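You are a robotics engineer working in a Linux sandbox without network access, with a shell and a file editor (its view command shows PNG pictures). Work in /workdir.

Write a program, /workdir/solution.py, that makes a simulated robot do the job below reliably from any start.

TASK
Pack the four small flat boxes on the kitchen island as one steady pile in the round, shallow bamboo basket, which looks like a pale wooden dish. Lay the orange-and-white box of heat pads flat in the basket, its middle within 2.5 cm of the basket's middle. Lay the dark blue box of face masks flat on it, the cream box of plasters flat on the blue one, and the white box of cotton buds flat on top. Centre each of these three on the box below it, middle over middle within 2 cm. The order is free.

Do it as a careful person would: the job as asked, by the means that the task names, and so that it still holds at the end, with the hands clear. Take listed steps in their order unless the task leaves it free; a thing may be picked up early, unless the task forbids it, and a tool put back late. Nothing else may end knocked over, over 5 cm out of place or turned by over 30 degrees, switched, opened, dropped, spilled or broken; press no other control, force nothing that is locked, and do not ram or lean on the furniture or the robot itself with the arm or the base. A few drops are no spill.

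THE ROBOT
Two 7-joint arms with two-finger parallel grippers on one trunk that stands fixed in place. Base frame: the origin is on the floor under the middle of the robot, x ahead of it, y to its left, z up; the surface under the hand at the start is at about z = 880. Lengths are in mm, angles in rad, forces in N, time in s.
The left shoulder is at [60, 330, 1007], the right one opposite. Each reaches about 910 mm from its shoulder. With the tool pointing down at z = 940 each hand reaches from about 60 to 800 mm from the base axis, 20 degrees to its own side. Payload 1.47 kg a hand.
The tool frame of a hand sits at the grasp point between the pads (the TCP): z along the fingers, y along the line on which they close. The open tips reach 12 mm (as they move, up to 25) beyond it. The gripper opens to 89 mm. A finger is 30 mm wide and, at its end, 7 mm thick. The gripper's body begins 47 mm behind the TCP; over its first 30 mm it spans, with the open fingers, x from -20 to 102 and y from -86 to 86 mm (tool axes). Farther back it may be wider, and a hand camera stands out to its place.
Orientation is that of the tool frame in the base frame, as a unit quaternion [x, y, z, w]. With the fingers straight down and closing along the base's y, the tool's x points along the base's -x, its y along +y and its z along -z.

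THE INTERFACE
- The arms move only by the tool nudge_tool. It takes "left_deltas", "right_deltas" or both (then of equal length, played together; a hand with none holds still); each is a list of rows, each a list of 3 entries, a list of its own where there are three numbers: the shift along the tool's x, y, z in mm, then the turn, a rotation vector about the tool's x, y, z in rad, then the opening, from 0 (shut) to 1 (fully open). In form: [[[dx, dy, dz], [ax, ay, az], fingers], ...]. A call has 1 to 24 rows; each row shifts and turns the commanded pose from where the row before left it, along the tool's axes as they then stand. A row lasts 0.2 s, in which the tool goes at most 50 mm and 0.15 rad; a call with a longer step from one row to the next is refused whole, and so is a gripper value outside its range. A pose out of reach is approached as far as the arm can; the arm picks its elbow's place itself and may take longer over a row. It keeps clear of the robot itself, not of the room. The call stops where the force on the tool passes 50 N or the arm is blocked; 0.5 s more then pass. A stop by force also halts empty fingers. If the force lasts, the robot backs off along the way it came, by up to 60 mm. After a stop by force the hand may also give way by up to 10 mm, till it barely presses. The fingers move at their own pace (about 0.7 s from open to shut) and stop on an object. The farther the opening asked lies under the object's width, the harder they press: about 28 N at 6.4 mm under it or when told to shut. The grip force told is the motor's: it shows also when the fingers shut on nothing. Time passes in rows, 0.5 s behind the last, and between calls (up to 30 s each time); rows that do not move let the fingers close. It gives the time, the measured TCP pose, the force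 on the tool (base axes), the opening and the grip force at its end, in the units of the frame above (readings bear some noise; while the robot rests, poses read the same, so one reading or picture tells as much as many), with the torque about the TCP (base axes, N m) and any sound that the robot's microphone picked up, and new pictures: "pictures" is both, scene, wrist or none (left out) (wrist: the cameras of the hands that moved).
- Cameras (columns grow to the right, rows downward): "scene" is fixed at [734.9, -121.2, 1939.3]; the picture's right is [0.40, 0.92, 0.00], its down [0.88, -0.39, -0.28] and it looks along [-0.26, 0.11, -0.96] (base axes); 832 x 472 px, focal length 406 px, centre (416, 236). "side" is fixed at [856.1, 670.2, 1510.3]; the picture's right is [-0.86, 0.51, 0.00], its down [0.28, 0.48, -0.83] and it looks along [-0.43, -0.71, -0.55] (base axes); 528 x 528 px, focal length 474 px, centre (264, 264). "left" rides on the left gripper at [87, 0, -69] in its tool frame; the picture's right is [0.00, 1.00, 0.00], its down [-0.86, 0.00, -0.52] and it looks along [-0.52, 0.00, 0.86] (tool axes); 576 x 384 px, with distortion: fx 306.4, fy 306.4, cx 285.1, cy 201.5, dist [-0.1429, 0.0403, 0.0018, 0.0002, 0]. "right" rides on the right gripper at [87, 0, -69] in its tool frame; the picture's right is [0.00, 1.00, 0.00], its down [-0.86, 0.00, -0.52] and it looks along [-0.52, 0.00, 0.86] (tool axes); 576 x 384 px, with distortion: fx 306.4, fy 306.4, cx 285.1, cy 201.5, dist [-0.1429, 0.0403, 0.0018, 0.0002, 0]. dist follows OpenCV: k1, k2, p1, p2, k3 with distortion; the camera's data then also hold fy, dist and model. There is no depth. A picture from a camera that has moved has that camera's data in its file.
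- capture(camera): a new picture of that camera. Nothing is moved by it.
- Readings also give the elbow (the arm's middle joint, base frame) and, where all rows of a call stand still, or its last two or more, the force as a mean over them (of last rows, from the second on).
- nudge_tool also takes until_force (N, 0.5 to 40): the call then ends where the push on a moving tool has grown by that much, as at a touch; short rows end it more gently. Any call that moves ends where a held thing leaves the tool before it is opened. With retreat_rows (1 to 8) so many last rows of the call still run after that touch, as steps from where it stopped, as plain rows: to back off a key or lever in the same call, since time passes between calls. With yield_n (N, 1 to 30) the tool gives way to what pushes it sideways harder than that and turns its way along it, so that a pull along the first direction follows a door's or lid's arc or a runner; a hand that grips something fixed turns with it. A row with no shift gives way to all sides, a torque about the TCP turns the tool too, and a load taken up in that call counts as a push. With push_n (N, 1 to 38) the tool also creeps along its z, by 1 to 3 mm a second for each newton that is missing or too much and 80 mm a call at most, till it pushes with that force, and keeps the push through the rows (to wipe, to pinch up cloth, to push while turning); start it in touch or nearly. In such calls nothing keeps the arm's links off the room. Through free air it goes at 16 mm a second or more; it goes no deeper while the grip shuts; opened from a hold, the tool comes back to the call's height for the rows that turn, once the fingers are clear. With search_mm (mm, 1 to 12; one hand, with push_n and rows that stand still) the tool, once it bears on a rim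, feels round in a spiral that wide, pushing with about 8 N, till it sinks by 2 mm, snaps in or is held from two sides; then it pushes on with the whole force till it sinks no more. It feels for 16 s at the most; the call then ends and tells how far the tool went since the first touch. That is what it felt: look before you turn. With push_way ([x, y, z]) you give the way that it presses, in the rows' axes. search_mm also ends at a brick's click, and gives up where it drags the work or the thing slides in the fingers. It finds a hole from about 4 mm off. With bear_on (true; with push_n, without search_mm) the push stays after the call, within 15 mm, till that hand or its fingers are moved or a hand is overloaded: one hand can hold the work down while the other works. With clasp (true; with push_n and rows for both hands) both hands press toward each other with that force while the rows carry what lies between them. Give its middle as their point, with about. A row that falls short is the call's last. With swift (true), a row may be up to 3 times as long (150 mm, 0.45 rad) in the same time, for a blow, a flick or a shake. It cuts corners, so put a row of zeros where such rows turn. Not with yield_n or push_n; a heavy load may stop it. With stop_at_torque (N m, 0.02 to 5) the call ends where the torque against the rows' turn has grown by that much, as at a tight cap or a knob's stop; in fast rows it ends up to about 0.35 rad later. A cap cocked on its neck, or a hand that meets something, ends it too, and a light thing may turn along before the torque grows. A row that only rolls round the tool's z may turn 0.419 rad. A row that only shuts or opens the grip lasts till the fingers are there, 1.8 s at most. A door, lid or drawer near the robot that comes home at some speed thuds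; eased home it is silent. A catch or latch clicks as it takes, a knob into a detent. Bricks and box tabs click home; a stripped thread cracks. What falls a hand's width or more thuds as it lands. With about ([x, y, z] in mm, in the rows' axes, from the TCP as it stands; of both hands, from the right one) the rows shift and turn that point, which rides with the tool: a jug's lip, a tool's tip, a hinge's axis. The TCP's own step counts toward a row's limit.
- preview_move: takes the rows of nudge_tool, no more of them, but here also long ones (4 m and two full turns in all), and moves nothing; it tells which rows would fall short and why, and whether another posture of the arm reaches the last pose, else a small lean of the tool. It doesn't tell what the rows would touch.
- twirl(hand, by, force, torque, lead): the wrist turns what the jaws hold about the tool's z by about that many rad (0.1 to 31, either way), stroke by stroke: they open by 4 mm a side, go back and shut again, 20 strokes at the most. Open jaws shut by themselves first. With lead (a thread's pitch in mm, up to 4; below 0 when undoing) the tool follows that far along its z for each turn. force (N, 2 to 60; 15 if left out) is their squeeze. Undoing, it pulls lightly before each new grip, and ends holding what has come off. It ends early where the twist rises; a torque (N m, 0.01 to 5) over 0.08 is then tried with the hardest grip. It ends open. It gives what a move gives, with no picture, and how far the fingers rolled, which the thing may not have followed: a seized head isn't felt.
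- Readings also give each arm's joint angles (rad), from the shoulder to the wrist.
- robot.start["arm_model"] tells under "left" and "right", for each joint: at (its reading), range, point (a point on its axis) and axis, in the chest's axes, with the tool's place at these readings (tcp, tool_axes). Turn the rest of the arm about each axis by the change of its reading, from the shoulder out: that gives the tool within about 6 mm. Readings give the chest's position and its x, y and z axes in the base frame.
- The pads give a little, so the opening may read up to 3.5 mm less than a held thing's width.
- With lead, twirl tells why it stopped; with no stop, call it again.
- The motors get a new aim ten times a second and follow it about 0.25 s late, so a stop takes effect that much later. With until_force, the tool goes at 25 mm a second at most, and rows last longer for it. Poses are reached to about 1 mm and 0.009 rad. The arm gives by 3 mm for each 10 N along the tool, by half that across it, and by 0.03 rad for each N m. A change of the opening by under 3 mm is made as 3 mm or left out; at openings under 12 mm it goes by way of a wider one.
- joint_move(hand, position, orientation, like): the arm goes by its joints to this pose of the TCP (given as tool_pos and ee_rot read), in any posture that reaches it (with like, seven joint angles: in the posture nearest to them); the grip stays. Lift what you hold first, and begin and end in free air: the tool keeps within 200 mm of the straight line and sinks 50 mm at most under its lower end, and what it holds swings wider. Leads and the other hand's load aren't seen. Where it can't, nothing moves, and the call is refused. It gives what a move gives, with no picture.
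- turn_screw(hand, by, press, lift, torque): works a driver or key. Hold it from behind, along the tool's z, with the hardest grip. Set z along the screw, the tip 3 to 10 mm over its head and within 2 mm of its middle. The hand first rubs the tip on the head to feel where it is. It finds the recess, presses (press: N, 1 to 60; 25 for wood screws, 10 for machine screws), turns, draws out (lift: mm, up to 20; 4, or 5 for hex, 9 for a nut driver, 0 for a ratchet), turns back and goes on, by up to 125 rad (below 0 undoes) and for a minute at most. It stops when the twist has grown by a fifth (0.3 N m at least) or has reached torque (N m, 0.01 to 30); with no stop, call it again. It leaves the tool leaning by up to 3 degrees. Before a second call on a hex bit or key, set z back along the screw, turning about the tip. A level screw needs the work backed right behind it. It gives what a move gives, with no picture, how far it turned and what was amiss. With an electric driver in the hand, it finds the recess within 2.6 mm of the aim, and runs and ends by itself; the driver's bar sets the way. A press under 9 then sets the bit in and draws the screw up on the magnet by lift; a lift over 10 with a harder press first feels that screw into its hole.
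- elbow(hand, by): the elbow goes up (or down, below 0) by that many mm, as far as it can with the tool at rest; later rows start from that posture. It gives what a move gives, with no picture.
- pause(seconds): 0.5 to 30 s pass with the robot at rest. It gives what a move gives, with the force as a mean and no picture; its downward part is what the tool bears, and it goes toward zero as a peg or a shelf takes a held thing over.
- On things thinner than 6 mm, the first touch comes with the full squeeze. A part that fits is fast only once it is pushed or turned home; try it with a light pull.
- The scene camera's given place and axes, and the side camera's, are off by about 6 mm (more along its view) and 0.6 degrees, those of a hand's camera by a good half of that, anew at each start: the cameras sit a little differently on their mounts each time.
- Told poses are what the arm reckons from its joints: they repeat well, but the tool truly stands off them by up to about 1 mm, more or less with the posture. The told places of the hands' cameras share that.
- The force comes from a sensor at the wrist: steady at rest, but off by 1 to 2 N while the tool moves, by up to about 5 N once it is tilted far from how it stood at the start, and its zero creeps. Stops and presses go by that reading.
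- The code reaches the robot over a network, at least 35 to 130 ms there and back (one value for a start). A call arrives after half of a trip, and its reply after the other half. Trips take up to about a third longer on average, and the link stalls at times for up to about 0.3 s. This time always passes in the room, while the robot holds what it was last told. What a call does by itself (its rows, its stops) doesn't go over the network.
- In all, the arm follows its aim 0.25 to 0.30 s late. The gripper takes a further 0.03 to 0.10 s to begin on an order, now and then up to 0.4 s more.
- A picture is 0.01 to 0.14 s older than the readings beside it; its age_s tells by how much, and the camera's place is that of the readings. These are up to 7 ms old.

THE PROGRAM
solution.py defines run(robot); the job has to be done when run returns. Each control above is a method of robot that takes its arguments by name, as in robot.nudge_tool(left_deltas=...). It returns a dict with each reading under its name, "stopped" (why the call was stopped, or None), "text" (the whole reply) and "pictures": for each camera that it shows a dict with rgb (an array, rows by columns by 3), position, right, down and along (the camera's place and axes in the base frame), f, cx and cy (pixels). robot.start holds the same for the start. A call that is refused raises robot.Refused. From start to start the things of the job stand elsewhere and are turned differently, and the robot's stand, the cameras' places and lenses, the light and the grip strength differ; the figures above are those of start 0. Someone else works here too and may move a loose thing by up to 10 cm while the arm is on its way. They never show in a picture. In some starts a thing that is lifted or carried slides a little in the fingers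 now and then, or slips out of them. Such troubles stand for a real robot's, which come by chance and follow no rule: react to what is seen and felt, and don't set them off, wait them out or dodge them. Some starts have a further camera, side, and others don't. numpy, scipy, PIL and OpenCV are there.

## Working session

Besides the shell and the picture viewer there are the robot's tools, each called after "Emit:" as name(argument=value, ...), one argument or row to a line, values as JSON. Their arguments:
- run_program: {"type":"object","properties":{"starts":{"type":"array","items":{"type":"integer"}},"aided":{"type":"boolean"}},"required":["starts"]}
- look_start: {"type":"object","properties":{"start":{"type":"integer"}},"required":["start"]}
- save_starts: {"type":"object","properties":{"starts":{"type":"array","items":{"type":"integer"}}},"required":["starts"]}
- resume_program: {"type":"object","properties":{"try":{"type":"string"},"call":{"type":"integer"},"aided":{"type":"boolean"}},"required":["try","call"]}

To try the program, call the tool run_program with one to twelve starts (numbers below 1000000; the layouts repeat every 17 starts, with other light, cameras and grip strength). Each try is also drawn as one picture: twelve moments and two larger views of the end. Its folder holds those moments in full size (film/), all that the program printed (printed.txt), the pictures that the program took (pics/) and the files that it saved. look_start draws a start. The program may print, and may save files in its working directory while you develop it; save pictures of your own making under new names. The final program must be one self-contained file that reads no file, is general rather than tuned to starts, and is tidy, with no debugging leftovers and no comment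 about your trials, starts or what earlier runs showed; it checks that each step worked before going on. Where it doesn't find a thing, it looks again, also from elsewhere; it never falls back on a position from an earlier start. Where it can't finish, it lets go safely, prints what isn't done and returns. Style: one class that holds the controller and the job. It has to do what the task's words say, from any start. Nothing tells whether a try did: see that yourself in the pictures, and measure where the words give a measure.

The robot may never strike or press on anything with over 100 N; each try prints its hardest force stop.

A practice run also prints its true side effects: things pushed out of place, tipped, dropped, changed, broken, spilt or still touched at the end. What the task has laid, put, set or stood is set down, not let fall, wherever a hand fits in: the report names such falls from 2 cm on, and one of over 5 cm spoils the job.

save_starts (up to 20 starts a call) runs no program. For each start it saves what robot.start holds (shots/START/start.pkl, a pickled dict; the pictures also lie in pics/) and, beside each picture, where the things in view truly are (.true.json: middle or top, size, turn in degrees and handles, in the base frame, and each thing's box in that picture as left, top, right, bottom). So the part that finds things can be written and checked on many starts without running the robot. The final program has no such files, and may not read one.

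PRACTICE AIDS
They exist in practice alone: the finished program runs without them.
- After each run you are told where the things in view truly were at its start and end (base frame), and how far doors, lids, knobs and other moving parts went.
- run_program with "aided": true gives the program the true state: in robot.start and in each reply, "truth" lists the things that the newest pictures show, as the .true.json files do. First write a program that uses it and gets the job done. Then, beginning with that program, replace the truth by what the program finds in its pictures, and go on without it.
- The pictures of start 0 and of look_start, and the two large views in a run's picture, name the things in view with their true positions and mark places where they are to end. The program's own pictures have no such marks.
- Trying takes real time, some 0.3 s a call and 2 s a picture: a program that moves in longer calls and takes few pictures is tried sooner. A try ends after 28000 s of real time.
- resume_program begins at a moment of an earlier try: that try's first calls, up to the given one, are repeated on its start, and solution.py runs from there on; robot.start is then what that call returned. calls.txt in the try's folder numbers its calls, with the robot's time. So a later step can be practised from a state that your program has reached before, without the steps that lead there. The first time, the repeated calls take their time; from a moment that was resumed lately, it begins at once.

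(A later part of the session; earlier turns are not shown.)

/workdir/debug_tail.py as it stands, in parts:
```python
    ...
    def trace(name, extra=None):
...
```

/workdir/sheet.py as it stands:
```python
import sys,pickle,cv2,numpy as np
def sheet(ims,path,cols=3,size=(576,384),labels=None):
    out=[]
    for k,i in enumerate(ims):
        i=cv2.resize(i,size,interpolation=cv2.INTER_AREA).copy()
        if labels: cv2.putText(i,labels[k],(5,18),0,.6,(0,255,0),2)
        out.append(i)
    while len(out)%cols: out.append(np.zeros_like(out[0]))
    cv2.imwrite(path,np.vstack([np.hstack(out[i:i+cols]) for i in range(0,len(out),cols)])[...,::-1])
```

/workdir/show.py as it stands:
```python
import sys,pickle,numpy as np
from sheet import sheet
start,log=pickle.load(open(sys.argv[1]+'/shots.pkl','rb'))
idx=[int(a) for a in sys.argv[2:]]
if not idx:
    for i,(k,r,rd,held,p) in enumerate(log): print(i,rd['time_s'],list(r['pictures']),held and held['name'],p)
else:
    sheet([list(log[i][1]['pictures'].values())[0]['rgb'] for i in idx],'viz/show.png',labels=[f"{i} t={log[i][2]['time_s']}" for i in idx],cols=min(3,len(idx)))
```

Emit:
run_program(
  starts=[1,2,3,4,5,6,7,8,9,10,12,13],
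)

```text
start 1: the program ran to its end; ended at 139 s after 81 calls; force stops 0; side effects: none; picture: runs/009_start1/film.png
truly, at the start (base frame, mm): heat pads box middle [284.0, 123.0, 894.0], turned 135.0 degrees; fruit basket top [489.0, -32.0, 885.0], turned -137.0 degrees; face masks box middle [405.0, 163.0, 894.0], turned 135.0 degrees; plasters box middle [748.0, -158.0, 894.0], turned 135.0 degrees; cotton buds box middle [702.0, -299.0, 894.0], turned 135.0 degrees; bamboo basket middle [489.0, -32.0, 904.0], turned -137.0 degrees; mandarin peel middle [530.0, 290.0, 884.0], turned 135.0 degrees; carrot top middle [583.0, 237.0, 894.0], turned 175.0 degrees; cabbage core middle [635.0, 185.0, 896.0], turned -145.0 degrees; utensil top drawer middle [446.0, 35.0, 748.0], slid to 0.0 (shut 0.0, open 276.0); wooden pestle middle [707.0, 184.0, 891.0], turned 143.0 degrees
truly, at the end (base frame, mm): heat pads box middle [490.0, -30.0, 899.0], turned 135.0 degrees; fruit basket top [489.0, -32.0, 885.0], turned -137.0 degrees; face masks box middle [491.0, -29.0, 927.0], turned 135.0 degrees; plasters box middle [489.0, -30.0, 955.0], turned 135.0 degrees; cotton buds box middle [491.0, -26.0, 983.0], turned 135.0 degrees; mandarin peel middle [530.0, 290.0, 884.0], turned 135.0 degrees; carrot top middle [583.0, 237.0, 894.0], turned 175.0 degrees; sesame pot middle [672.0, 481.0, 908.0], turned 135.0 degrees
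truly, parts that move: utensil top drawer slides from 0 (shut) to 276 (open) mm: 0 at the start, 0 to 0 on the way, 0 at the end; utensil second drawer slides from 0 (shut) to 276 (open) mm: 0 at the start, 0 to 0 on the way, 0 at the end; seasoning top drawer slides from 0 (shut) to 276 (open) mm: 0 at the start, 0 to 0 on the way, 0 at the end; vacuum keeper lid turns from 0 (shut) to 100 (open) degrees: -0 at the start, -0 to -0 on the way, -0 at the end
Done: the four boxes are piled in the basket.

start 2: the program ran to its end; ended at 134 s after 84 calls; force stops 0; side effects: none; picture: runs/009_start2/film.png
truly, at the start (base frame, mm): heat pads box middle [290.0, 115.0, 894.0], turned 135.0 degrees; fruit basket top [552.0, 28.0, 885.0], turned 135.0 degrees; face masks box middle [421.0, 185.0, 894.0], turned 135.0 degrees; plasters box middle [772.0, -276.0, 894.0], turned 135.0 degrees; cotton buds box middle [701.0, -86.0, 894.0], turned 135.0 degrees; bamboo basket middle [552.0, 28.0, 904.0], turned 135.0 degrees; mandarin peel middle [530.0, 290.0, 884.0], turned 135.0 degrees; carrot top middle [583.0, 237.0, 894.0], turned 175.0 degrees; cabbage core middle [635.0, 185.0, 896.0], turned -145.0 degrees; utensil top drawer middle [446.0, 35.0, 748.0], slid to 0.0 (shut 0.0, open 276.0); wooden pestle middle [707.0, 184.0, 891.0], turned 143.0 degrees
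truly, at the end (base frame, mm): heat pads box middle [556.0, 33.0, 899.0], turned 135.0 degrees; fruit basket top [552.0, 28.0, 885.0], turned 135.0 degrees; face masks box middle [558.0, 33.0, 927.0], turned 135.0 degrees; plasters box middle [559.0, 35.0, 955.0], turned 135.0 degrees; cotton buds box middle [562.0, 37.0, 983.0], turned 135.0 degrees; mandarin peel middle [530.0, 290.0, 884.0], turned 135.0 degrees; carrot top middle [583.0, 237.0, 894.0], turned 175.0 degrees; sesame pot middle [672.0, 481.0, 908.0], turned 135.0 degrees
truly, parts that move: utensil top drawer slides from 0 (shut) to 276 (open) mm: 0 at the start, 0 to 0 on the way, 0 at the end; utensil second drawer slides from 0 (shut) to 276 (open) mm: 0 at the start, 0 to 0 on the way, 0 at the end; vacuum keeper lid turns from 0 (shut) to 100 (open) degrees: -0 at the start, -0 to -0 on the way, -0 at the end; seasoning top drawer slides from 0 (shut) to 276 (open) mm: 0 at the start, 0 to 0 on the way, 0 at the end; seasoning middle drawer slides from 0 (shut) to 276 (open) mm: 0 at the start, 0 to 0 on the way, 0 at the end
Done: the four boxes are piled in the basket.

start 3: the program ran to its end; ended at 136 s after 79 calls; force stops 0; side effects: none; picture: runs/009_start3/film.png
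truly, at the start (base frame, mm): heat pads box middle [311.0, 119.0, 894.0], turned 135.0 degrees; fruit basket top [523.0, -6.0, 885.0], turned 133.0 degrees; face masks box middle [469.0, 190.0, 894.0], turned 135.0 degrees; plasters box middle [698.0, -315.0, 894.0], turned 135.0 degrees; cotton buds box middle [651.0, -222.0, 894.0], turned 135.0 degrees; bamboo basket middle [523.0, -6.0, 904.0], turned 133.0 degrees; carrot top middle [583.0, 237.0, 894.0], turned 175.0 degrees; mandarin peel middle [530.0, 290.0, 884.0], turned 135.0 degrees; cabbage core middle [635.0, 185.0, 896.0], turned -145.0 degrees
truly, at the end (base frame, mm): heat pads box middle [525.0, -5.0, 899.0], turned 135.0 degrees; fruit basket top [523.0, -6.0, 885.0], turned 133.0 degrees; face masks box middle [527.0, -4.0, 927.0], turned 135.0 degrees; plasters box middle [530.0, 0.0, 955.0], turned 135.0 degrees; cotton buds box middle [533.0, 3.0, 983.0], turned 135.0 degrees; mandarin peel middle [530.0, 290.0, 884.0], turned 135.0 degrees; carrot top middle [583.0, 237.0, 894.0], turned 175.0 degrees; sesame pot middle [672.0, 481.0, 908.0], turned 135.0 degrees
truly, parts that move: utensil top drawer slides from 0 (shut) to 276 (open) mm: 0 at the start, 0 to 0 on the way, 0 at the end; utensil second drawer slides from 0 (shut) to 276 (open) mm: 0 at the start, 0 to 0 on the way, 0 at the end; seasoning top drawer slides from 0 (shut) to 276 (open) mm: 0 at the start, 0 to 0 on the way, 0 at the end; release valve button slides from 0 (shut) to 3 (open) mm: -0 at the start, -0 to -0 on the way, -0 at the end; vacuum keeper lid turns from 0 (shut) to 100 (open) degrees: -0 at the start, -0 to -0 on the way, -0 at the end; vacuum pump slides from 0 (shut) to 34 (open) mm: -0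 at the start, -0 to -0 on the way, -0 at the end
Done: the four boxes are piled in the basket.

start 4: the program ran to its end; ended at 128 s after 79 calls; force stops 0; side effects: none; picture: runs/009_start4/film.png
truly, at the start (base frame, mm): heat pads box middle [341.0, 79.0, 894.0], turned 135.0 degrees; fruit basket top [538.0, -101.0, 885.0], turned -66.0 degrees; face masks box middle [441.0, 151.0, 894.0], turned 135.0 degrees; plasters box middle [793.0, -157.0, 894.0], turned 135.0 degrees; cotton buds box middle [677.0, -331.0, 894.0], turned 135.0 degrees; bamboo basket middle [538.0, -101.0, 904.0], turned -66.0 degrees; mandarin peel middle [565.0, 255.0, 884.0], turned 135.0 degrees; carrot top middle [619.0, 202.0, 894.0], turned 175.0 degrees; cabbage core middle [671.0, 149.0, 896.0], turned -145.0 degrees
truly, at the end (base frame, mm): heat pads box middle [539.0, -101.0, 899.0], turned 135.0 degrees; fruit basket top [538.0, -101.0, 885.0], turned -66.0 degrees; face masks box middle [540.0, -101.0, 927.0], turned 135.0 degrees; plasters box middle [540.0, -101.0, 955.0], turned 135.0 degrees; cotton buds box middle [542.0, -99.0, 983.0], turned 135.0 degrees; mandarin peel middle [565.0, 255.0, 884.0], turned 135.0 degrees
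truly, parts that move: utensil top drawer slides from 0 (shut) to 276 (open) mm: 0 at the start, 0 to 0 on the way, 0 at the end; seasoning top drawer slides from 0 (shut) to 276 (open) mm: 0 at the start, 0 to 0 on the way, 0 at the end
Done: the four boxes are piled in the basket.

start 5: the program ran to its end; ended at 131 s after 78 calls; force stops 0; side effects: none; picture: runs/009_start5/film.png
truly, at the start (base frame, mm): heat pads box middle [275.0, 138.0, 894.0], turned 135.0 degrees; fruit basket top [546.0, 41.0, 885.0], turned 40.0 degrees; face masks box middle [349.0, 81.0, 894.0], turned 135.0 degrees; plasters box middle [770.0, -90.0, 894.0], turned 135.0 degrees; cotton buds box middle [693.0, -185.0, 894.0], turned 135.0 degrees; bamboo basket middle [546.0, 41.0, 904.0], turned 40.0 degrees; mandarin peel middle [565.0, 325.0, 884.0], turned 135.0 degrees; carrot top middle [619.0, 272.0, 894.0], turned 175.0 degrees; cabbage core middle [671.0, 220.0, 896.0], turned -145.0 degrees; utensil top drawer middle [481.0, 71.0, 748.0], slid to 0.0 (shut 0.0, open 276.0)
truly, at the end (base frame, mm): heat pads box middle [548.0, 43.0, 899.0], turned 135.0 degrees; fruit basket top [546.0, 41.0, 885.0], turned 41.0 degrees; face masks box middle [549.0, 44.0, 927.0], turned 135.0 degrees; plasters box middle [550.0, 46.0, 955.0], turned 135.0 degrees; cotton buds box middle [552.0, 47.0, 983.0], turned 135.0 degrees; mandarin peel middle [565.0, 325.0, 884.0], turned 135.0 degrees; carrot top middle [619.0, 272.0, 894.0], turned 175.0 degrees
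truly, parts that move: utensil top drawer slides from 0 (shut) to 276 (open) mm: 0 at the start, 0 to 0 on the way, 0 at the end; utensil second drawer slides from 0 (shut) to 276 (open) mm: 0 at the start, 0 to 0 on the way, 0 at the end; seasoning top drawer slides from 0 (shut) to 276 (open) mm: 0 at the start, 0 to 0 on the way, 0 at the end
Done: the four boxes are piled in the basket.

start 6: the program ran to its end; ended at 217 s after 126 calls; force stops 0; side effects: none; picture: runs/009_start6/film.png
truly, at the start (base frame, mm): heat pads box middle [339.0, 153.0, 894.0], turned 135.0 degrees; fruit basket top [540.0, -53.0, 885.0], turned -135.0 degrees; face masks box middle [485.0, 199.0, 894.0], turned 135.0 degrees; plasters box middle [755.0, -236.0, 894.0], turned 135.0 degrees; cotton buds box middle [595.0, -245.0, 894.0], turned 135.0 degrees; bamboo basket middle [540.0, -53.0, 904.0], turned -135.0 degrees; mandarin peel middle [565.0, 255.0, 884.0], turned 135.0 degrees; carrot top middle [619.0, 202.0, 894.0], turned 175.0 degrees; cabbage core middle [671.0, 149.0, 896.0], turned -145.0 degrees; utensil top drawer middle [481.0, 0.0, 748.0], slid to 0.0 (shut 0.0, open 276.0); wooden pestle middle [742.0, 148.0, 891.0], turned 143.0 degrees
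truly, at the end (base frame, mm): heat pads box middle [539.0, -54.0, 899.0], turned 133.0 degrees; fruit basket top [540.0, -53.0, 885.0], turned -135.0 degrees; face masks box middle [540.0, -53.0, 927.0], turned 133.0 degrees; plasters box middle [542.0, -53.0, 955.0], turned 133.0 degrees; cotton buds box middle [544.0, -50.0, 983.0], turned 134.0 degrees; mandarin peel middle [565.0, 255.0, 884.0], turned 135.0 degrees
truly, parts that move: utensil top drawer slides from 0 (shut) to 276 (open) mm: 0 at the start, 0 to 0 on the way, 0 at the end; vacuum keeper lid turns from 0 (shut) to 100 (open) degrees: -0 at the start, -0 to -0 on the way, -0 at the end; release valve button slides from 0 (shut) to 3 (open) mm: -0 at the start, -0 to -0 on the way, -0 at the end
Trying again: the heat pads slipped out of the fingers.
Trying again: what the cotton buds are to lie on isn't as it was.
Done: the four boxes are piled in the basket.

start 7: the program ran to its end; ended at 142 s after 83 calls; force stops 0; side effects: none; picture: runs/009_start7/film.png
truly, at the start (base frame, mm): heat pads box middle [334.0, 71.0, 894.0], turned 135.0 degrees; fruit basket top [534.0, -74.0, 885.0], turned 140.0 degrees; face masks box middle [400.0, 165.0, 894.0], turned 135.0 degrees; plasters box middle [637.0, -233.0, 894.0], turned 135.0 degrees; cotton buds box middle [723.0, -281.0, 894.0], turned 135.0 degrees; bamboo basket middle [534.0, -74.0, 904.0], turned 140.0 degrees; mandarin peel middle [565.0, 255.0, 884.0], turned 135.0 degrees; carrot top middle [619.0, 202.0, 894.0], turned 175.0 degrees; cabbage core middle [671.0, 149.0, 896.0], turned -145.0 degrees; utensil top drawer middle [481.0, 0.0, 748.0], slid to 0.0 (shut 0.0, open 276.0);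 wooden pestle middle [742.0, 148.0, 891.0], turned 143.0 degrees
truly, at the end (base frame, mm): heat pads box middle [535.0, -74.0, 899.0], turned 135.0 degrees; fruit basket top [534.0, -74.0, 885.0], turned 140.0 degrees; face masks box middle [537.0, -74.0, 927.0], turned 136.0 degrees; plasters box middle [538.0, -73.0, 955.0], turned 136.0 degrees; cotton buds box middle [539.0, -71.0, 983.0], turned 136.0 degrees; mandarin peel middle [565.0, 255.0, 884.0], turned 135.0 degrees
truly, parts that move: utensil top drawer slides from 0 (shut) to 276 (open) mm: 0 at the start, 0 to 0 on the way, 0 at the end; utensil second drawer slides from 0 (shut) to 276 (open) mm: 0 at the start, 0 to 0 on the way, 0 at the end; seasoning top drawer slides from 0 (shut) to 276 (open) mm: 0 at the start, 0 to 0 on the way, 0 at the end; seasoning middle drawer slides from 0 (shut) to 276 (open) mm: 0 at the start, 0 to 0 on the way, 0 at the end
Done: the four boxes are piled in the basket.

start 8: the program ran to its end; ended at 131 s after 83 calls; force stops 0; side effects: none; picture: runs/009_start8/film.png
truly, at the start (base frame, mm): heat pads box middle [376.0, 98.0, 894.0], turned 135.0 degrees; fruit basket top [552.0, 28.0, 885.0], turned 135.0 degrees; face masks box middle [421.0, 212.0, 894.0], turned 135.0 degrees; plasters box middle [640.0, -261.0, 894.0], turned 135.0 degrees; cotton buds box middle [789.0, -274.0, 894.0], turned 135.0 degrees; mandarin peel middle [530.0, 290.0, 884.0], turned 135.0 degrees; bamboo basket middle [552.0, 28.0, 904.0], turned 135.0 degrees; carrot top middle [583.0, 237.0, 894.0], turned 175.0 degrees; cabbage core middle [635.0, 185.0, 896.0], turned -145.0 degrees; utensil top drawer middle [446.0, 35.0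, 748.0], slid to 0.0 (shut 0.0, open 276.0); wooden pestle middle [707.0, 184.0, 891.0], turned 143.0 degrees
truly, at the end (base frame, mm): heat pads box middle [553.0, 31.0, 899.0], turned 135.0 degrees; fruit basket top [552.0, 28.0, 885.0], turned 135.0 degrees; face masks box middle [554.0, 33.0, 927.0], turned 136.0 degrees; plasters box middle [553.0, 33.0, 955.0], turned 136.0 degrees; cotton buds box middle [553.0, 34.0, 983.0], turned 136.0 degrees; mandarin peel middle [530.0, 290.0, 884.0], turned 135.0 degrees; carrot top middle [583.0, 237.0, 894.0], turned 175.0 degrees
truly, parts that move: utensil top drawer slides from 0 (shut) to 276 (open) mm: 0 at the start, 0 to 0 on the way, 0 at the end; utensil second drawer slides from 0 (shut) to 276 (open) mm: 0 at the start, 0 to 0 on the way, 0 at the end; seasoning top drawer slides from 0 (shut) to 276 (open) mm: 0 at the start, 0 to 0 on the way, 0 at the end; vacuum keeper lid turns from 0 (shut) to 100 (open) degrees: -0 at the start, -0 to -0 on the way, -0 at the end
Done: the four boxes are piled in the basket.

start 9: the program ran to its end; ended at 140 s after 87 calls; force stops 0; side effects: none; picture: runs/009_start9/film.png
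truly, at the start (base frame, mm): heat pads box middle [409.0, 132.0, 894.0], turned 135.0 degrees; fruit basket top [557.0, -47.0, 885.0], turned -149.0 degrees; face masks box middle [457.0, 259.0, 894.0], turned 135.0 degrees; plasters box middle [686.0, -249.0, 894.0], turned 135.0 degrees; cotton buds box middle [785.0, -280.0, 894.0], turned 135.0 degrees; bamboo basket middle [557.0, -47.0, 904.0], turned -149.0 degrees; mandarin peel middle [565.0, 255.0, 884.0], turned 135.0 degrees; carrot top middle [619.0, 202.0, 894.0], turned 175.0 degrees; cabbage core middle [671.0, 149.0, 896.0], turned -145.0 degrees
truly, at the end (base frame, mm): heat pads box middle [550.0, -51.0, 899.0], turned 135.0 degrees; fruit basket top [556.0, -47.0, 885.0], turned -149.0 degrees; face masks box middle [551.0, -48.0, 927.0], turned 136.0 degrees; plasters box middle [549.0, -43.0, 955.0], turned 137.0 degrees; cotton buds box middle [551.0, -42.0, 983.0], turned 136.0 degrees; mandarin peel middle [565.0, 255.0, 884.0], turned 135.0 degrees
truly, parts that move: utensil top drawer slides from 0 (shut) to 276 (open) mm: 0 at the start, 0 to 0 on the way, 0 at the end; utensil second drawer slides from 0 (shut) to 276 (open) mm: 0 at the start, 0 to 0 on the way, 0 at the end; seasoning top drawer slides from 0 (shut) to 276 (open) mm: 0 at the start, 0 to 0 on the way, 0 at the end; vacuum keeper lid turns from 0 (shut) to 100 (open) degrees: -0 at the start, -0 to -0 on the way, -0 at the end
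Done: the four boxes are piled in the basket.

start 10: the program ran to its end; ended at 133 s after 79 calls; force stops 0; side effects: none; picture: runs/009_start10/film.png
truly, at the start (base frame, mm): heat pads box middle [426.0, 206.0, 894.0], turned 135.0 degrees; fruit basket top [587.0, 6.0, 885.0], turned -141.0 degrees; face masks box middle [463.0, 342.0, 894.0], turned 135.0 degrees; plasters box middle [717.0, -242.0, 894.0], turned 135.0 degrees; cotton buds box middle [700.0, -141.0, 894.0], turned 135.0 degrees; bamboo basket middle [587.0, 6.0, 904.0], turned -141.0 degrees; mandarin peel middle [565.0, 325.0, 884.0], turned 135.0 degrees; carrot top middle [619.0, 272.0, 894.0], turned 175.0 degrees; utensil top drawer middle [481.0, 71.0, 748.0], slid to 0.0 (shut 0.0, open 276.0); cabbage core middle [671.0, 220.0, 896.0], turned -145.0 degrees
truly, at the end (base frame, mm): heat pads box middle [589.0, 6.0, 899.0], turned 135.0 degrees; fruit basket top [587.0, 6.0, 885.0], turned -141.0 degrees; face masks box middle [590.0, 6.0, 927.0], turned 135.0 degrees; plasters box middle [593.0, 8.0, 955.0], turned 134.0 degrees; cotton buds box middle [594.0, 10.0, 983.0], turned 134.0 degrees; mandarin peel middle [565.0, 325.0, 884.0], turned 135.0 degrees; carrot top middle [619.0, 272.0, 894.0], turned 175.0 degrees
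truly, parts that move: utensil top drawer slides from 0 (shut) to 276 (open) mm: 0 at the start, 0 to 0 on the way, 0 at the end
Done: the four boxes are piled in the basket.

start 12: the program ran to its end; ended at 136 s after 80 calls; force stops 0; side effects: none; picture: runs/009_start12/film.png
truly, at the start (base frame, mm): heat pads box middle [289.0, 49.0, 894.0], turned 135.0 degrees; fruit basket top [516.0, -24.0, 885.0], turned 48.0 degrees; face masks box middle [390.0, 158.0, 894.0], turned 135.0 degrees; plasters box middle [841.0, -204.0, 894.0], turned 135.0 degrees; cotton buds box middle [664.0, -165.0, 894.0], turned 135.0 degrees; bamboo basket middle [516.0, -24.0, 904.0], turned 48.0 degrees; mandarin peel middle [530.0, 290.0, 884.0], turned 135.0 degrees; carrot top middle [583.0, 237.0, 894.0], turned 175.0 degrees; cabbage core middle [635.0, 185.0, 896.0], turned -145.0 degrees; utensil top drawer middle [446.0, 35.0, 748.0], slid to 0.0 (shut 0.0, open 276.0); wooden pestle middle [707.0, 184.0, 891.0], turned 143.0 degrees; radish grating dish middle [742.0, 57.0, 892.0], turned 135.0 degrees
truly, at the end (base frame, mm): heat pads box middle [518.0, -23.0, 899.0], turned 135.0 degrees; fruit basket top [516.0, -24.0, 885.0], turned 48.0 degrees; face masks box middle [519.0, -22.0, 927.0], turned 135.0 degrees; plasters box middle [519.0, -22.0, 955.0], turned 135.0 degrees; cotton buds box middle [521.0, -20.0, 983.0], turned 135.0 degrees; mandarin peel middle [530.0, 290.0, 884.0], turned 135.0 degrees; carrot top middle [583.0, 237.0, 894.0], turned 175.0 degrees; sesame pot middle [672.0, 481.0, 908.0], turned 135.0 degrees
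truly, parts that move: utensil top drawer slides from 0 (shut) to 276 (open) mm: 0 at the start, 0 to 0 on the way, 0 at the end; utensil second drawer slides from 0 (shut) to 276 (open) mm: 0 at the start, 0 to 0 on the way, 0 at the end; seasoning top drawer slides from 0 (shut) to 276 (open) mm: 0 at the start, 0 to 0 on the way, 0 at the end; vacuum keeper lid turns from 0 (shut) to 100 (open) degrees: -0 at the start, -0 to -0 on the way, -0 at the end
Done: the four boxes are piled in the basket.

start 13: the program ran to its end; ended at 129 s after 80 calls; force stops 0; side effects: none; picture: runs/009_start13/film.png
truly, at the start (base frame, mm): heat pads box middle [310.0, 24.0, 894.0], turned 135.0 degrees; fruit basket top [552.0, -25.0, 885.0], turned -46.0 degrees; face masks box middle [418.0, 87.0, 894.0], turned 135.0 degrees; plasters box middle [754.0, -286.0, 894.0], turned 135.0 degrees; cotton buds box middle [668.0, -214.0, 894.0], turned 135.0 degrees; bamboo basket middle [552.0, -25.0, 904.0], turned -46.0 degrees; mandarin peel middle [565.0, 255.0, 884.0], turned 135.0 degrees; carrot top middle [619.0, 202.0, 894.0], turned 175.0 degrees; cabbage core middle [671.0, 149.0, 896.0], turned -145.0 degrees; utensil top drawer middle [481.0, 0.0, 748.0], slid to 0.0 (shut 0.0, open 276.0)
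truly, at the end (base frame, mm): heat pads box middle [552.0, -26.0, 899.0], turned 135.0 degrees; fruit basket top [552.0, -25.0, 885.0], turned -46.0 degrees; face masks box middle [552.0, -25.0, 927.0], turned 135.0 degrees; plasters box middle [551.0, -25.0, 955.0], turned 135.0 degrees; cotton buds box middle [552.0, -21.0, 983.0], turned 135.0 degrees; mandarin peel middle [565.0, 255.0, 884.0], turned 135.0 degrees
truly, parts that move: utensil top drawer slides from 0 (shut) to 276 (open) mm: 0 at the start, 0 to 0 on the way, 0 at the end; seasoning top drawer slides from 0 (shut) to 276 (open) mm: 0 at the start, 0 to 0 on the way, 0 at the end
Done: the four boxes are piled in the basket.
```

```bash
cd /workdir && grep -v "choose_hand\|sweep\|-> None $" runs/009_start6/trace.txt | cut -c1-220 | awk 'NR<=62'; echo ...; grep -v "choose_hand\|sweep" runs/009_start6/trace.txt | grep -B8 -A3 "lie on" | cut -c1-220
```

```text
5 14.0 find_basket (view, [560.0, 0.0, 908.0], (440, 520)) -> [552.5, -62.5, 924.0] 
5 14.0 find_box (view, heat pads, [560.0, 0.0, 908.0], (440, 520)) -> <heat pads [353.8, 142.3, 894.0] h45 l0.0 s0.96> 
5 14.0 find_box (view, face masks, [560.0, 0.0, 908.0], (440, 520)) -> <face masks [498.5, 188.8, 894.0] h45 l0.0 s0.97> 
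5 14.0 find_box (view, plasters, [560.0, 0.0, 908.0], (440, 520)) -> <plasters [768.9, -245.9, 894.0] h45 l0.0 s0.94> 
5 14.0 find_box (view, cotton buds, [560.0, 0.0, 908.0], (440, 520)) -> <cotton buds [609.3, -254.6, 894.0] h45 l0.0 s0.94> 
7 20.8 find_basket (view, [552.5, -62.5, 924.0], (120, 120)) -> [540.5, -52.0, 924.0] 
10 26.9 find_box (view, heat pads, [353.8, 142.3, 908.0], (130, 130)) -> <heat pads [338.5, 154.1, 894.0] h45 l0.0 s0.97> 
   plan (7.0, [338.5, 154.1, 901.7], 84)
12 29.1 reach_round (<heat pads [338.5, 154.1, 894.0] h45 l0.0 s0.97>, R(h45 l0), R(h0 l0)) -> False 
14 30.9 find_box (view, heat pads, [338.5, 154.1, 908.0], (130, 130)) -> <heat pads [395.7, 118.8, 894.0] h44 l0.0 s0.96> 
14 30.9 find_basket (view, [540.5, -52.0, 924.0], (30, 30)) -> [540.5, -52.0, 924.0] 
   plan (7.0, [395.7, 118.8, 901.7], 84)
16 33.1 find_box (view, heat pads, [395.7, 118.8, 908.0], (25, 25)) -> <heat pads [396.1, 118.2, 894.0] h43 l0.0 s0.94> 
18 37.2 feel (([396.1, 118.2, 901.7], R(h44 l0)), 6, 3) -> 0.6 [-0.7, 0.6, -0.3] None
19 37.2 still_there (view, <heat pads [396.1, 118.2, 894.0] h43 l0.0 s0.94>) -> True 
19 37.2 reach_round (<heat pads [395.7, 118.8, 894.0] h44 l0.0 s0.96>, R(h44 l0), R(h0 l0)) -> True 
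21 40.3 lay_on_pile () RAISED RuntimeError('the heat pads slipped out of the fingers')
24 44.7 find_basket (view, [560.0, 0.0, 908.0], (440, 520)) -> [552.5, -62.5, 924.0] 
24 44.7 find_box (view, heat pads, [560.0, 0.0, 908.0], (440, 520)) -> <heat pads [412.7, 103.8, 894.0] h43 l0.0 s0.96> 
24 44.7 find_box (view, face masks, [560.0, 0.0, 908.0], (440, 520)) -> <face masks [498.5, 188.8, 894.0] h45 l0.0 s0.97> 
24 44.7 find_box (view, plasters, [560.0, 0.0, 908.0], (440, 520)) -> <plasters [768.9, -245.9, 894.0] h45 l0.0 s0.94> 
24 44.7 find_box (view, cotton buds, [560.0, 0.0, 908.0], (440, 520)) -> <cotton buds [609.3, -254.6, 894.0] h45 l0.0 s0.95> 
26 51.2 find_basket (view, [540.5, -52.0, 924.0], (120, 120)) -> [540.5, -52.0, 924.0] 
29 57.4 find_box (view, heat pads, [412.7, 103.8, 908.0], (130, 130)) -> <heat pads [398.4, 114.8, 894.0] h43 l0.0 s0.97> 
29 57.4 find_basket (view, [540.5, -52.0, 924.0], (30, 30)) -> [540.5, -52.0, 924.0] 
29 57.4 find_box (view, face masks, [498.5, 188.8, 908.0], (30, 30)) -> <face masks [484.6, 200.0, 894.0] h45 l0.0 s0.75> 
   plan (7.0, [398.4, 114.8, 901.7], 84)
31 60.0 find_box (view, heat pads, [398.4, 114.8, 908.0], (25, 25)) -> <heat pads [398.9, 114.4, 894.0] h43 l0.0 s0.94> 
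32 63.2 feel (([398.9, 114.4, 901.7], R(h43 l0)), 6, 3) -> 0.8 [-0.4, 0.7, -0.2] None
33 63.2 still_there (view, <heat pads [398.9, 114.4, 894.0] h43 l0.0 s0.94>) -> True 
33 63.2 reach_round (<heat pads [398.4, 114.8, 894.0] h43 l0.0 s0.97>, R(h43 l0), R(h0 l0)) -> True 
36 67.9 look_past_box () -> view <heat pads [-0.8, -0.0, 8.5] h0 l0.0 s0.00>
36 67.9 find_basket (view, [540.5, -52.0, 924.0], (110, 110)) -> [539.0, -53.5, 924.0] 
38 71.0 look_past_box () -> view <heat pads [-0.8, -0.0, 8.5] h0 l0.0 s0.00>
40 75.6 feel (([539.5, -53.0, 898.5], R(h43 l0)), 3, 13.0) -> 9.5 [0.0, 0.7, 0.2] stopped in row 6 (
42 77.7 set_down ([539.0, -53.5, 885.0], R(h43 l0)) -> True 
44 79.7 find_basket (view, [539.0, -53.5, 924.0], (120, 120)) -> [540.5, -53.5, 924.0] 
44 79.7 find_box (view, heat pads, [538.9, -53.9, 913.5], (100, 100)) -> <heat pads [538.9, -54.0, 899.0] h44 l0.0 s0.97> 
46 82.5 find_box (view, face masks, [484.6, 200.0, 908.0], (130, 130)) -> <face masks [485.2, 200.1, 894.0] h45 l0.0 s0.98> 
   plan (7.0, [485.2, 200.1, 901.7], 84)
48 84.4 find_box (view, face masks, [485.2, 200.1, 908.0], (25, 25)) -> <face masks [485.5, 199.8, 894.0] h45 l0.0 s0.98> 
49 87.5 feel (([485.5, 199.8, 901.7], R(h45 l0)), 6, 3) -> 0.3 [-0.1, 0.9, -0.5] None
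50 87.5 still_there (view, <face masks [485.5, 199.8, 894.0] h45 l0.0 s0.98>) -> True 
50 87.5 reach_round (<face masks [485.2, 200.1, 894.0] h45 l0.0 s0.98>, R(h45 l0), R(h0 l0)) -> True 
53 93.0 look_past_box () -> view <face masks [-1.6, -0.2, 9.3] h-0 l0.9 s0.00>
53 93.0 still_there (view, <heat pads [538.9, -54.0, 899.0] h44 l0.0 s0.97>) -> True 
55 94.7 look_past_box () -> view <face masks [-2.0, -0.3, 9.8] h0 l1.3 s0.00>
55 94.7 find_basket (view, [540.5, -53.5, 924.0], (110, 110)) -> [540.5, -52.0, 924.0] 
57 99.7 feel (([540.4, -53.0, 927.9], R(h44 l1)), 3, 13.0) -> 8.3 [-0.6, 0.7, 0.2] stopped in row 7 (
59 101.7 set_down ([538.9, -54.0, 913.0], R(h44 l0)) -> True 
61 103.4 find_basket (view, [540.5, -53.5, 924.0], (120, 120)) -> [539.0, -53.5, 924.0] 
61 103.4 find_box (view, face masks, [539.2, -54.4, 940.3], (100, 100)) -> <face masks [540.7, -52.6, 927.0] h43 l0.0 s0.98> 
64 111.2 find_box (view, plasters, [768.9, -245.9, 908.0], (130, 130)) -> <plasters [755.6, -234.8, 894.0] h45 l0.0 s0.97> 
   plan (7.0, [755.6, -234.8, 904.0], 84)
66 113.6 find_box (view, plasters, [755.6, -234.8, 908.0], (25, 25)) -> <plasters [755.7, -235.2, 894.0] h45 l0.0 s0.94> 
67 116.8 feel (([755.7, -235.2, 904.0], R(h45 l9)), 6, 3) -> 1.0 [0.4, 0.1, -0.5] None
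68 116.8 still_there (view, <plasters [755.7, -235.2, 894.0] h45 l0.0 s0.94>) -> True 
68 116.8 reach_round (<plasters [755.6, -234.8, 894.0] h45 l0.0 s0.97>, R(h45 l0), R(h0 l9)) -> True 
71 122.3 look_past_box () -> view <plasters [-4.9, -0.3, 13.2] h-0 l9.4 s0.00>
71 122.3 still_there (view, <face masks [540.7, -52.6, 927.0] h43 l0.0 s0.98>) -> True 
73 125.9 look_past_box () -> view <plasters [-4.6, -0.5, 12.9] h-0 l8.8 s0.00>
73 125.9 find_basket (view, [539.0, -53.5, 924.0], (110, 110)) -> [540.5, -52.0, 924.0] 
...
87 144.9 reach_round (<cotton buds [596.1, -243.2, 894.0] h45 l0.0 s0.96>, R(h45 l0), R(h0 l0)) -> True 
88 146.0 pick (cotton buds) -> None 
90 149.2 look_past_box () -> view <cotton buds [-2.9, -0.2, 11.0] h0 l0.9 s0.00>
90 149.2 still_there (view, <plasters [540.9, -70.5, 955.0] h44 l0.0 s0.97>) -> False 
92 151.9 look_past_box () -> view <cotton buds [-2.5, -0.2, 10.8] h-0 l0.8 s0.00>
92 151.9 still_there (view, <plasters [540.9, -70.5, 955.0] h44 l0.0 s0.97>) -> False 
94 154.3 look_past_box () -> view <cotton buds [-2.9, -0.5, 10.9] h-0 l1.0 s0.00>
94 154.3 still_there (view, <plasters [540.9, -70.5, 955.0] h44 l0.0 s0.97>) -> False 
94 154.3 lay_on_pile () RAISED RuntimeError("what the cotton buds are to lie on isn't as it was")
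95 154.3 find_basket (view, [560.0, 0.0, 908.0], (440, 520)) -> [552.5, -65.0, 924.0] 
95 154.3 find_box (view, heat pads, [560.0, 0.0, 908.0], (440, 520)) -> None 
95 154.3 find_box (view, face masks, [560.0, 0.0, 908.0], (440, 520)) -> None 
```

```bash
cd /workdir && sed -n 1,40p runs/009_start6/calls.txt | cut -c1-250; python3 show.py runs/009_start6 | tr '\n' ';'
```

```text
1 5.4 s nudge_tool
2 7.8 s nudge_tool
3 8.6 s nudge_tool
4 14.0 s nudge_tool
5 14.1 s capture
6 20.8 s nudge_tool
7 20.9 s capture
8 24.4 s nudge_tool
9 26.9 s nudge_tool
10 27.0 s capture
11 29.1 s nudge_tool
12 29.1 s capture
13 30.9 s nudge_tool
14 30.9 s capture
15 33.1 s nudge_tool
16 33.2 s capture
17 34.5 s nudge_tool
18 37.2 s nudge_tool
19 37.3 s capture
20 38.6 s nudge_tool
21 40.3 s nudge_tool
22 41.3 s nudge_tool
23 44.7 s nudge_tool
24 44.7 s capture
25 51.2 s nudge_tool
26 51.2 s capture
27 54.5 s nudge_tool
28 57.4 s nudge_tool
29 57.4 s capture
30 60.0 s nudge_tool
31 60.1 s capture
32 63.2 s nudge_tool
33 63.2 s capture
34 64.5 s nudge_tool
35 67.9 s nudge_tool
36 67.9 s capture
37 71.0 s nudge_tool
38 71.1 s capture
39 73.8 s nudge_tool
40 75.6 s nudge_tool
0 14.0 ['scene'] None 0;1 20.8 ['right'] None 0;2 26.9 ['left'] None 0;3 29.1 ['left'] None 0;4 30.9 ['left'] None 0;5 33.1 ['left'] None 0;6 37.2 ['left'] None 0;7 44.7 ['scene'] None 0;8 51.2 ['right'] None 0;9 57.4 ['left'] None 0;10 60.0 ['left'] None 0;11 63.2 ['left'] None 0;12 67.9 ['left'] heat pads 0;13 71.0 ['left'] heat pads 0;14 79.7 ['left'] None 1;15 82.5 ['left'] None 1;16 84.4 ['left'] None 1;17 87.5 ['left'] None 1;18 93.0 ['left'] face masks 1;19 94.7 ['left'] face masks 1;20 103.4 ['left'] None 2;21 111.2 ['right'] None 2;22 113.6 ['right'] None 2;23 116.8 ['right'] None 2;24 122.3 ['right'] plasters 2;25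 125.9 ['right'] plasters 2;26 131.7 ['right'] plasters 2;27 136.9 ['right'] None 3;28 139.5 ['right'] None 3;29 141.7 ['right'] None 3;30 144.9 ['right'] None 3;31 149.2 ['right'] cotton buds 3;32 151.9 ['right'] cotton buds 3;33 154.3 ['right'] cotton buds 3;34 154.3 ['scene'] cotton buds 3;35 162.1 ['right'] cotton buds 3;36 176.3 ['scene'] None 3;37 183.8 ['right'] None 3;38 190.5 ['left'] None 3;39 192.4 ['left'] None 3;40 195.6 ['left'] None 3;41 200.9 ['left'] cotton buds 3;42 203.9 ['left'] cotton buds 3;43 212.9 ['left'] None 4;44 217.4 ['scene'] None 4;
```

```bash
cd /workdir && awk '$1>=73 && $1<=112' runs/009_start6/trace.txt | grep -v "choose_hand\|sweep" | cut -c1-220; python3 show.py runs/009_start6 24 25 26 27 31 37
```

```text
73 125.9 look_past_box () -> view <plasters [-4.6, -0.5, 12.9] h-0 l8.8 s0.00>
73 125.9 find_basket (view, [539.0, -53.5, 924.0], (110, 110)) -> [540.5, -52.0, 924.0] 
76 131.7 feel (([542.9, -51.2, 959.4], R(h43 l9)), 3, 13.0) -> 13.1 [-0.4, 0.3, -0.8] stopped in row 3 (
77 131.7 look_past_box () -> view <plasters [-6.9, -0.4, 18.6] h-0 l9.1 s0.00>
79 135.3 set_down ([540.7, -52.6, 941.0], R(h43 l0)) -> True 
79 135.3 lay_on_pile () -> None 
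81 136.9 find_basket (view, [539.0, -53.5, 924.0], (120, 120)) -> [540.5, -52.0, 924.0] 
81 136.9 find_box (view, plasters, [540.0, -54.0, 967.0], (100, 100)) -> <plasters [542.4, -51.0, 955.0] h44 l0.0 s0.97> 
81 136.9 inspect () -> None 
83 139.5 find_box (view, cotton buds, [609.3, -254.6, 908.0], (130, 130)) -> <cotton buds [596.1, -243.2, 894.0] h45 l0.0 s0.96> 
83 139.5 find_basket (view, [540.5, -52.0, 924.0], (30, 30)) -> [539.0, -71.5, 924.0] 
85 141.7 find_box (view, cotton buds, [596.1, -243.2, 908.0], (25, 25)) -> <cotton buds [596.1, -243.4, 894.0] h45 l0.0 s0.93> 
86 144.9 feel (([596.1, -243.4, 901.7], R(h45 l0)), 6, 3) -> 0.8 [0.1, 0.2, -0.1] None
87 144.9 still_there (view, <cotton buds [596.1, -243.4, 894.0] h45 l0.0 s0.93>) -> True 
87 144.9 reach_round (<cotton buds [596.1, -243.2, 894.0] h45 l0.0 s0.96>, R(h45 l0), R(h0 l0)) -> True 
88 146.0 pick (cotton buds) -> None 
90 149.2 look_past_box () -> view <cotton buds [-2.9, -0.2, 11.0] h0 l0.9 s0.00>
90 149.2 still_there (view, <plasters [540.9, -70.5, 955.0] h44 l0.0 s0.97>) -> False 
92 151.9 look_past_box () -> view <cotton buds [-2.5, -0.2, 10.8] h-0 l0.8 s0.00>
92 151.9 still_there (view, <plasters [540.9, -70.5, 955.0] h44 l0.0 s0.97>) -> False 
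94 154.3 look_past_box () -> view <cotton buds [-2.9, -0.5, 10.9] h-0 l1.0 s0.00>
94 154.3 still_there (view, <plasters [540.9, -70.5, 955.0] h44 l0.0 s0.97>) -> False 
94 154.3 lay_on_pile () RAISED RuntimeError("what the cotton buds are to lie on isn't as it was")
95 154.3 find_basket (view, [560.0, 0.0, 908.0], (440, 520)) -> [552.5, -65.0, 924.0] 
95 154.3 find_box (view, heat pads, [560.0, 0.0, 908.0], (440, 520)) -> None 
95 154.3 find_box (view, face masks, [560.0, 0.0, 908.0], (440, 520)) -> None 
95 154.3 find_box (view, plasters, [560.0, 0.0, 908.0], (440, 520)) -> None 
97 162.1 look_past_box () -> view <cotton buds [-2.9, -0.3, 11.0] h-0 l0.8 s0.00>
98 168.8 feel (([401.1, 116.1, 896.0], R(h43 l1)), 3, 13.0) -> 6.6 [0.0, 0.2, -1.1] stopped in row 23 
100 170.8 set_down ([398.9, 114.4, 880.0], R(h43 l0)) -> True 
100 170.8 put_aside () -> None 
103 176.3 find_basket (view, [560.0, 0.0, 908.0], (440, 520)) -> [552.5, -62.5, 924.0] 
103 176.3 find_box (view, heat pads, [560.0, 0.0, 908.0], (440, 520)) -> None 
103 176.3 find_box (view, face masks, [560.0, 0.0, 908.0], (440, 520)) -> None 
103 176.3 find_box (view, plasters, [560.0, 0.0, 908.0], (440, 520)) -> None 
103 176.3 find_box (view, cotton buds, [560.0, 0.0, 908.0], (440, 520)) -> <cotton buds [415.7, 105.5, 894.0] h44 l0.0 s0.95> 
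106 183.8 find_basket (view, [539.0, -71.5, 924.0], (120, 120)) -> [540.5, -52.0, 924.0] 
106 183.8 find_box (view, plasters, [542.4, -51.0, 969.0], (100, 100)) -> <plasters [542.7, -51.6, 955.0] h44 l0.0 s0.97> 
106 183.8 inspect () -> None 
106 183.8 recover () -> None 
109 190.5 find_box (view, cotton buds, [399.2, 114.5, 905.6], (130, 130)) -> <cotton buds [401.8, 116.5, 894.0] h44 l0.0 s0.96> 
109 190.5 find_basket (view, [540.5, -52.0, 924.0], (30, 30)) -> [540.5, -52.0, 924.0] 
111 192.4 find_box (view, cotton buds, [401.8, 116.5, 908.0], (25, 25)) -> <cotton buds [401.8, 116.5, 894.0] h44 l0.0 s0.92> 
112 195.6 feel (([401.8, 116.5, 901.7], R(h44 l0)), 6, 3) -> 0.7 [-0.5, 1.0, 0.0] None
```

View /workdir/viz/show.png

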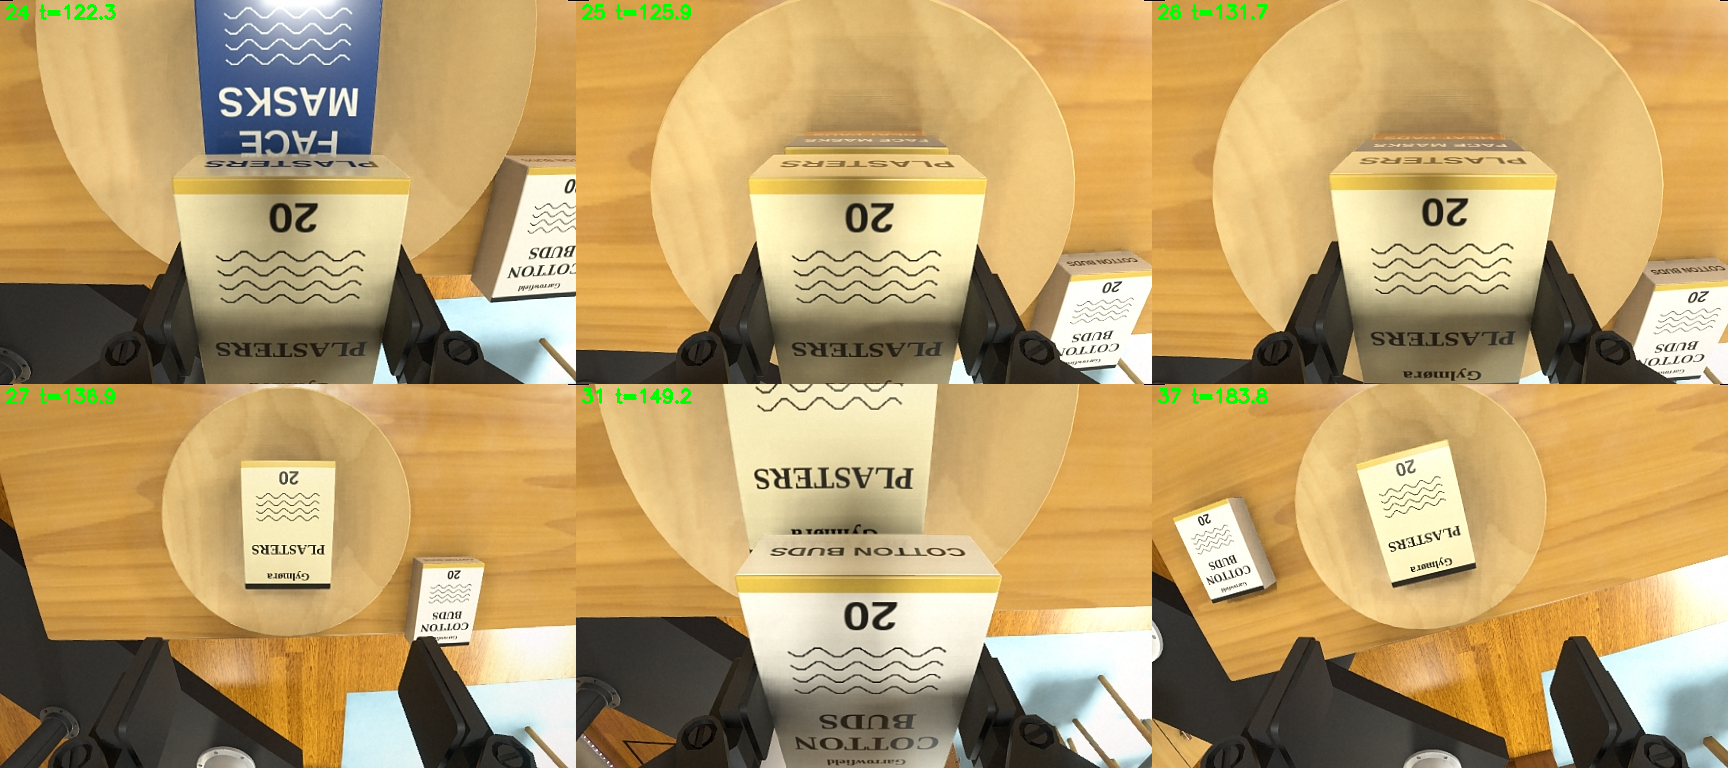

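```bash
cd /workdir && cat > events.py <<'E'
import sys,glob,re,numpy as np
for pat in sys.argv[1:]:
  for d in sorted(glob.glob(f'runs/{pat}*'),key=lambda d:(d[5:8],int(d.split('start')[1]))):
    L=open(d+'/trace.txt').read().splitlines(); ev=[]; held={}; left=[]
    for l in L:
        if 'reach_round' in l and l.rstrip().endswith('False'): ev.append('MISS:'+re.search(r'<(\w+)',l)[1]+'@'+l.split()[0])
        if 'RAISED' in l and l.split()[2] in('pick','lay_on_pile','put_aside','inspect','recover','sweep'): ev.append('ERR@'+l.split()[0]+':'+l.split('RAISED')[1][14:70])
        if 'slide_clear' in l: ev.append('slide:'+l.split('->')[1].strip())
        if 'find_fallen_box' in l: ev.append('fallen:'+l.split('->')[1].strip())
        if 'still_there' in l and 'False' in l: ev.append('notthere@'+l.split()[0])
        if 'set_down' in l and 'False' in l: ev.append('norest@'+l.split()[0])
        m=re.search(r'look_past_box.*<(\w+).* \[(.*)\] h\S+ l(\S+)',l)
        if m: held[m[1]]=f"{m[1][:4]}({m[2].split(',')[0]},{m[2].split(',')[2].strip()},{float(m[3]):.0f})"
        m=re.search(r'feel .*3, 13.0\) -> (\S+)',l)
        if m: left.append(m[1])
    print(d[5:],' '.join(held.values()),'left',','.join(left),'|',' '.join(ev))
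E
python3 events.py 008 009; python3 show.py runs/009_start6 28 3 4
```

```text
008_start0 heat(-4.0,12.2,1) face(-1.4,10.6,1) plas(-5.5,14.4,13) cott(-4.0,13.8,7) left 5.7,6.7,6.2,6.4 | 
008_start11 heat(-5.5,13.0,2) face(-2.0,9.4,1) plas(-4.5,22.5,6) cott(-3.1,16.4,1) left 7.1,8.0,6.0,7.5,7.4,6.4 | slide:True ERR@75:"what the cotton buds are to lie on isn't as it was") ERR@94:"what the cotton buds are to lie on isn't as it was")
008_start15 heat(-4.0,10.8,2) face(-0.8,13.8,0) plas(-8.0,12.6,35) cott(-4.4,11.6,8) left 7.4,6.9,14.5,7.4 | 
009_start1 heat(-2.5,11.0,1) face(-1.9,10.5,1) plas(-1.5,10.4,9) cott(-4.3,12.0,1) left 7.2,7.2,8.8,6.5 | 
009_start2 heat(-4.3,13.2,2) face(-1.5,10.6,0) plas(-3.9,12.3,12) cott(-3.7,10.3,4) left 6.0,6.2,7.3,8.1 | MISS:face@30
009_start3 heat(-4.7,11.7,2) face(-2.7,10.9,1) plas(-4.3,11.9,1) cott(-4.9,12.2,2) left 7.2,6.8,6.2,5.9 | 
009_start4 heat(-1.1,9.2,0) face(-1.4,10.3,0) plas(-7.7,18.1,17) cott(-2.6,11.3,0) left 7.6,7.8,7.7,6.7 | 
009_start5 heat(-3.8,11.1,2) face(-2.1,8.8,1) plas(-6.6,13.8,20) cott(-3.3,10.8,2) left 8.2,8.2,8.5,7.7 | 
009_start6 heat(-0.8,8.5,0) face(-2.0,9.8,1) plas(-6.9,18.6,9) cott(-3.2,11.3,1) left 9.5,8.3,13.1,6.6,7.3 | MISS:heat@12 ERR@21:'the heat pads slipped out of the fingers') notthere@90 notthere@92 notthere@94 ERR@94:"what the cotton buds are to lie on isn't as it was")
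009_start7 heat(-2.2,10.1,1) face(-2.6,10.9,1) plas(0.1,8.6,0) cott(-2.9,10.2,1) left 7.8,6.4,9.0,6.9 | MISS:face@29
009_start8 heat(-5.1,13.1,3) face(-2.4,11.0,1) plas(-0.2,8.8,0) cott(-4.7,14.1,20) left 6.5,7.0,8.9,8.5 | MISS:plasters@46
009_start9 heat(-0.7,7.0,1) face(-2.3,10.1,2) plas(-2.4,11.2,0) cott(-6.2,16.2,17) left 11.3,8.8,7.0,5.4 | MISS:face@33
009_start10 heat(-3.6,10.3,1) face(-1.4,9.6,1) plas(14.3,11.0,1) cott(-4.0,12.3,2) left 7.9,7.5,7.4,6.5 | 
009_start12 heat(-1.8,10.0,1) face(-2.1,10.5,1) plas(-8.1,13.1,33) cott(-4.6,12.2,2) left 7.7,7.3,7.3,4.9 | 
009_start13 heat(-1.0,9.9,0) face(-1.7,14.2,1) plas(-0.9,9.7,6) cott(-5.8,10.9,2) left 7.6,6.9,9.0,7.2 | 
```

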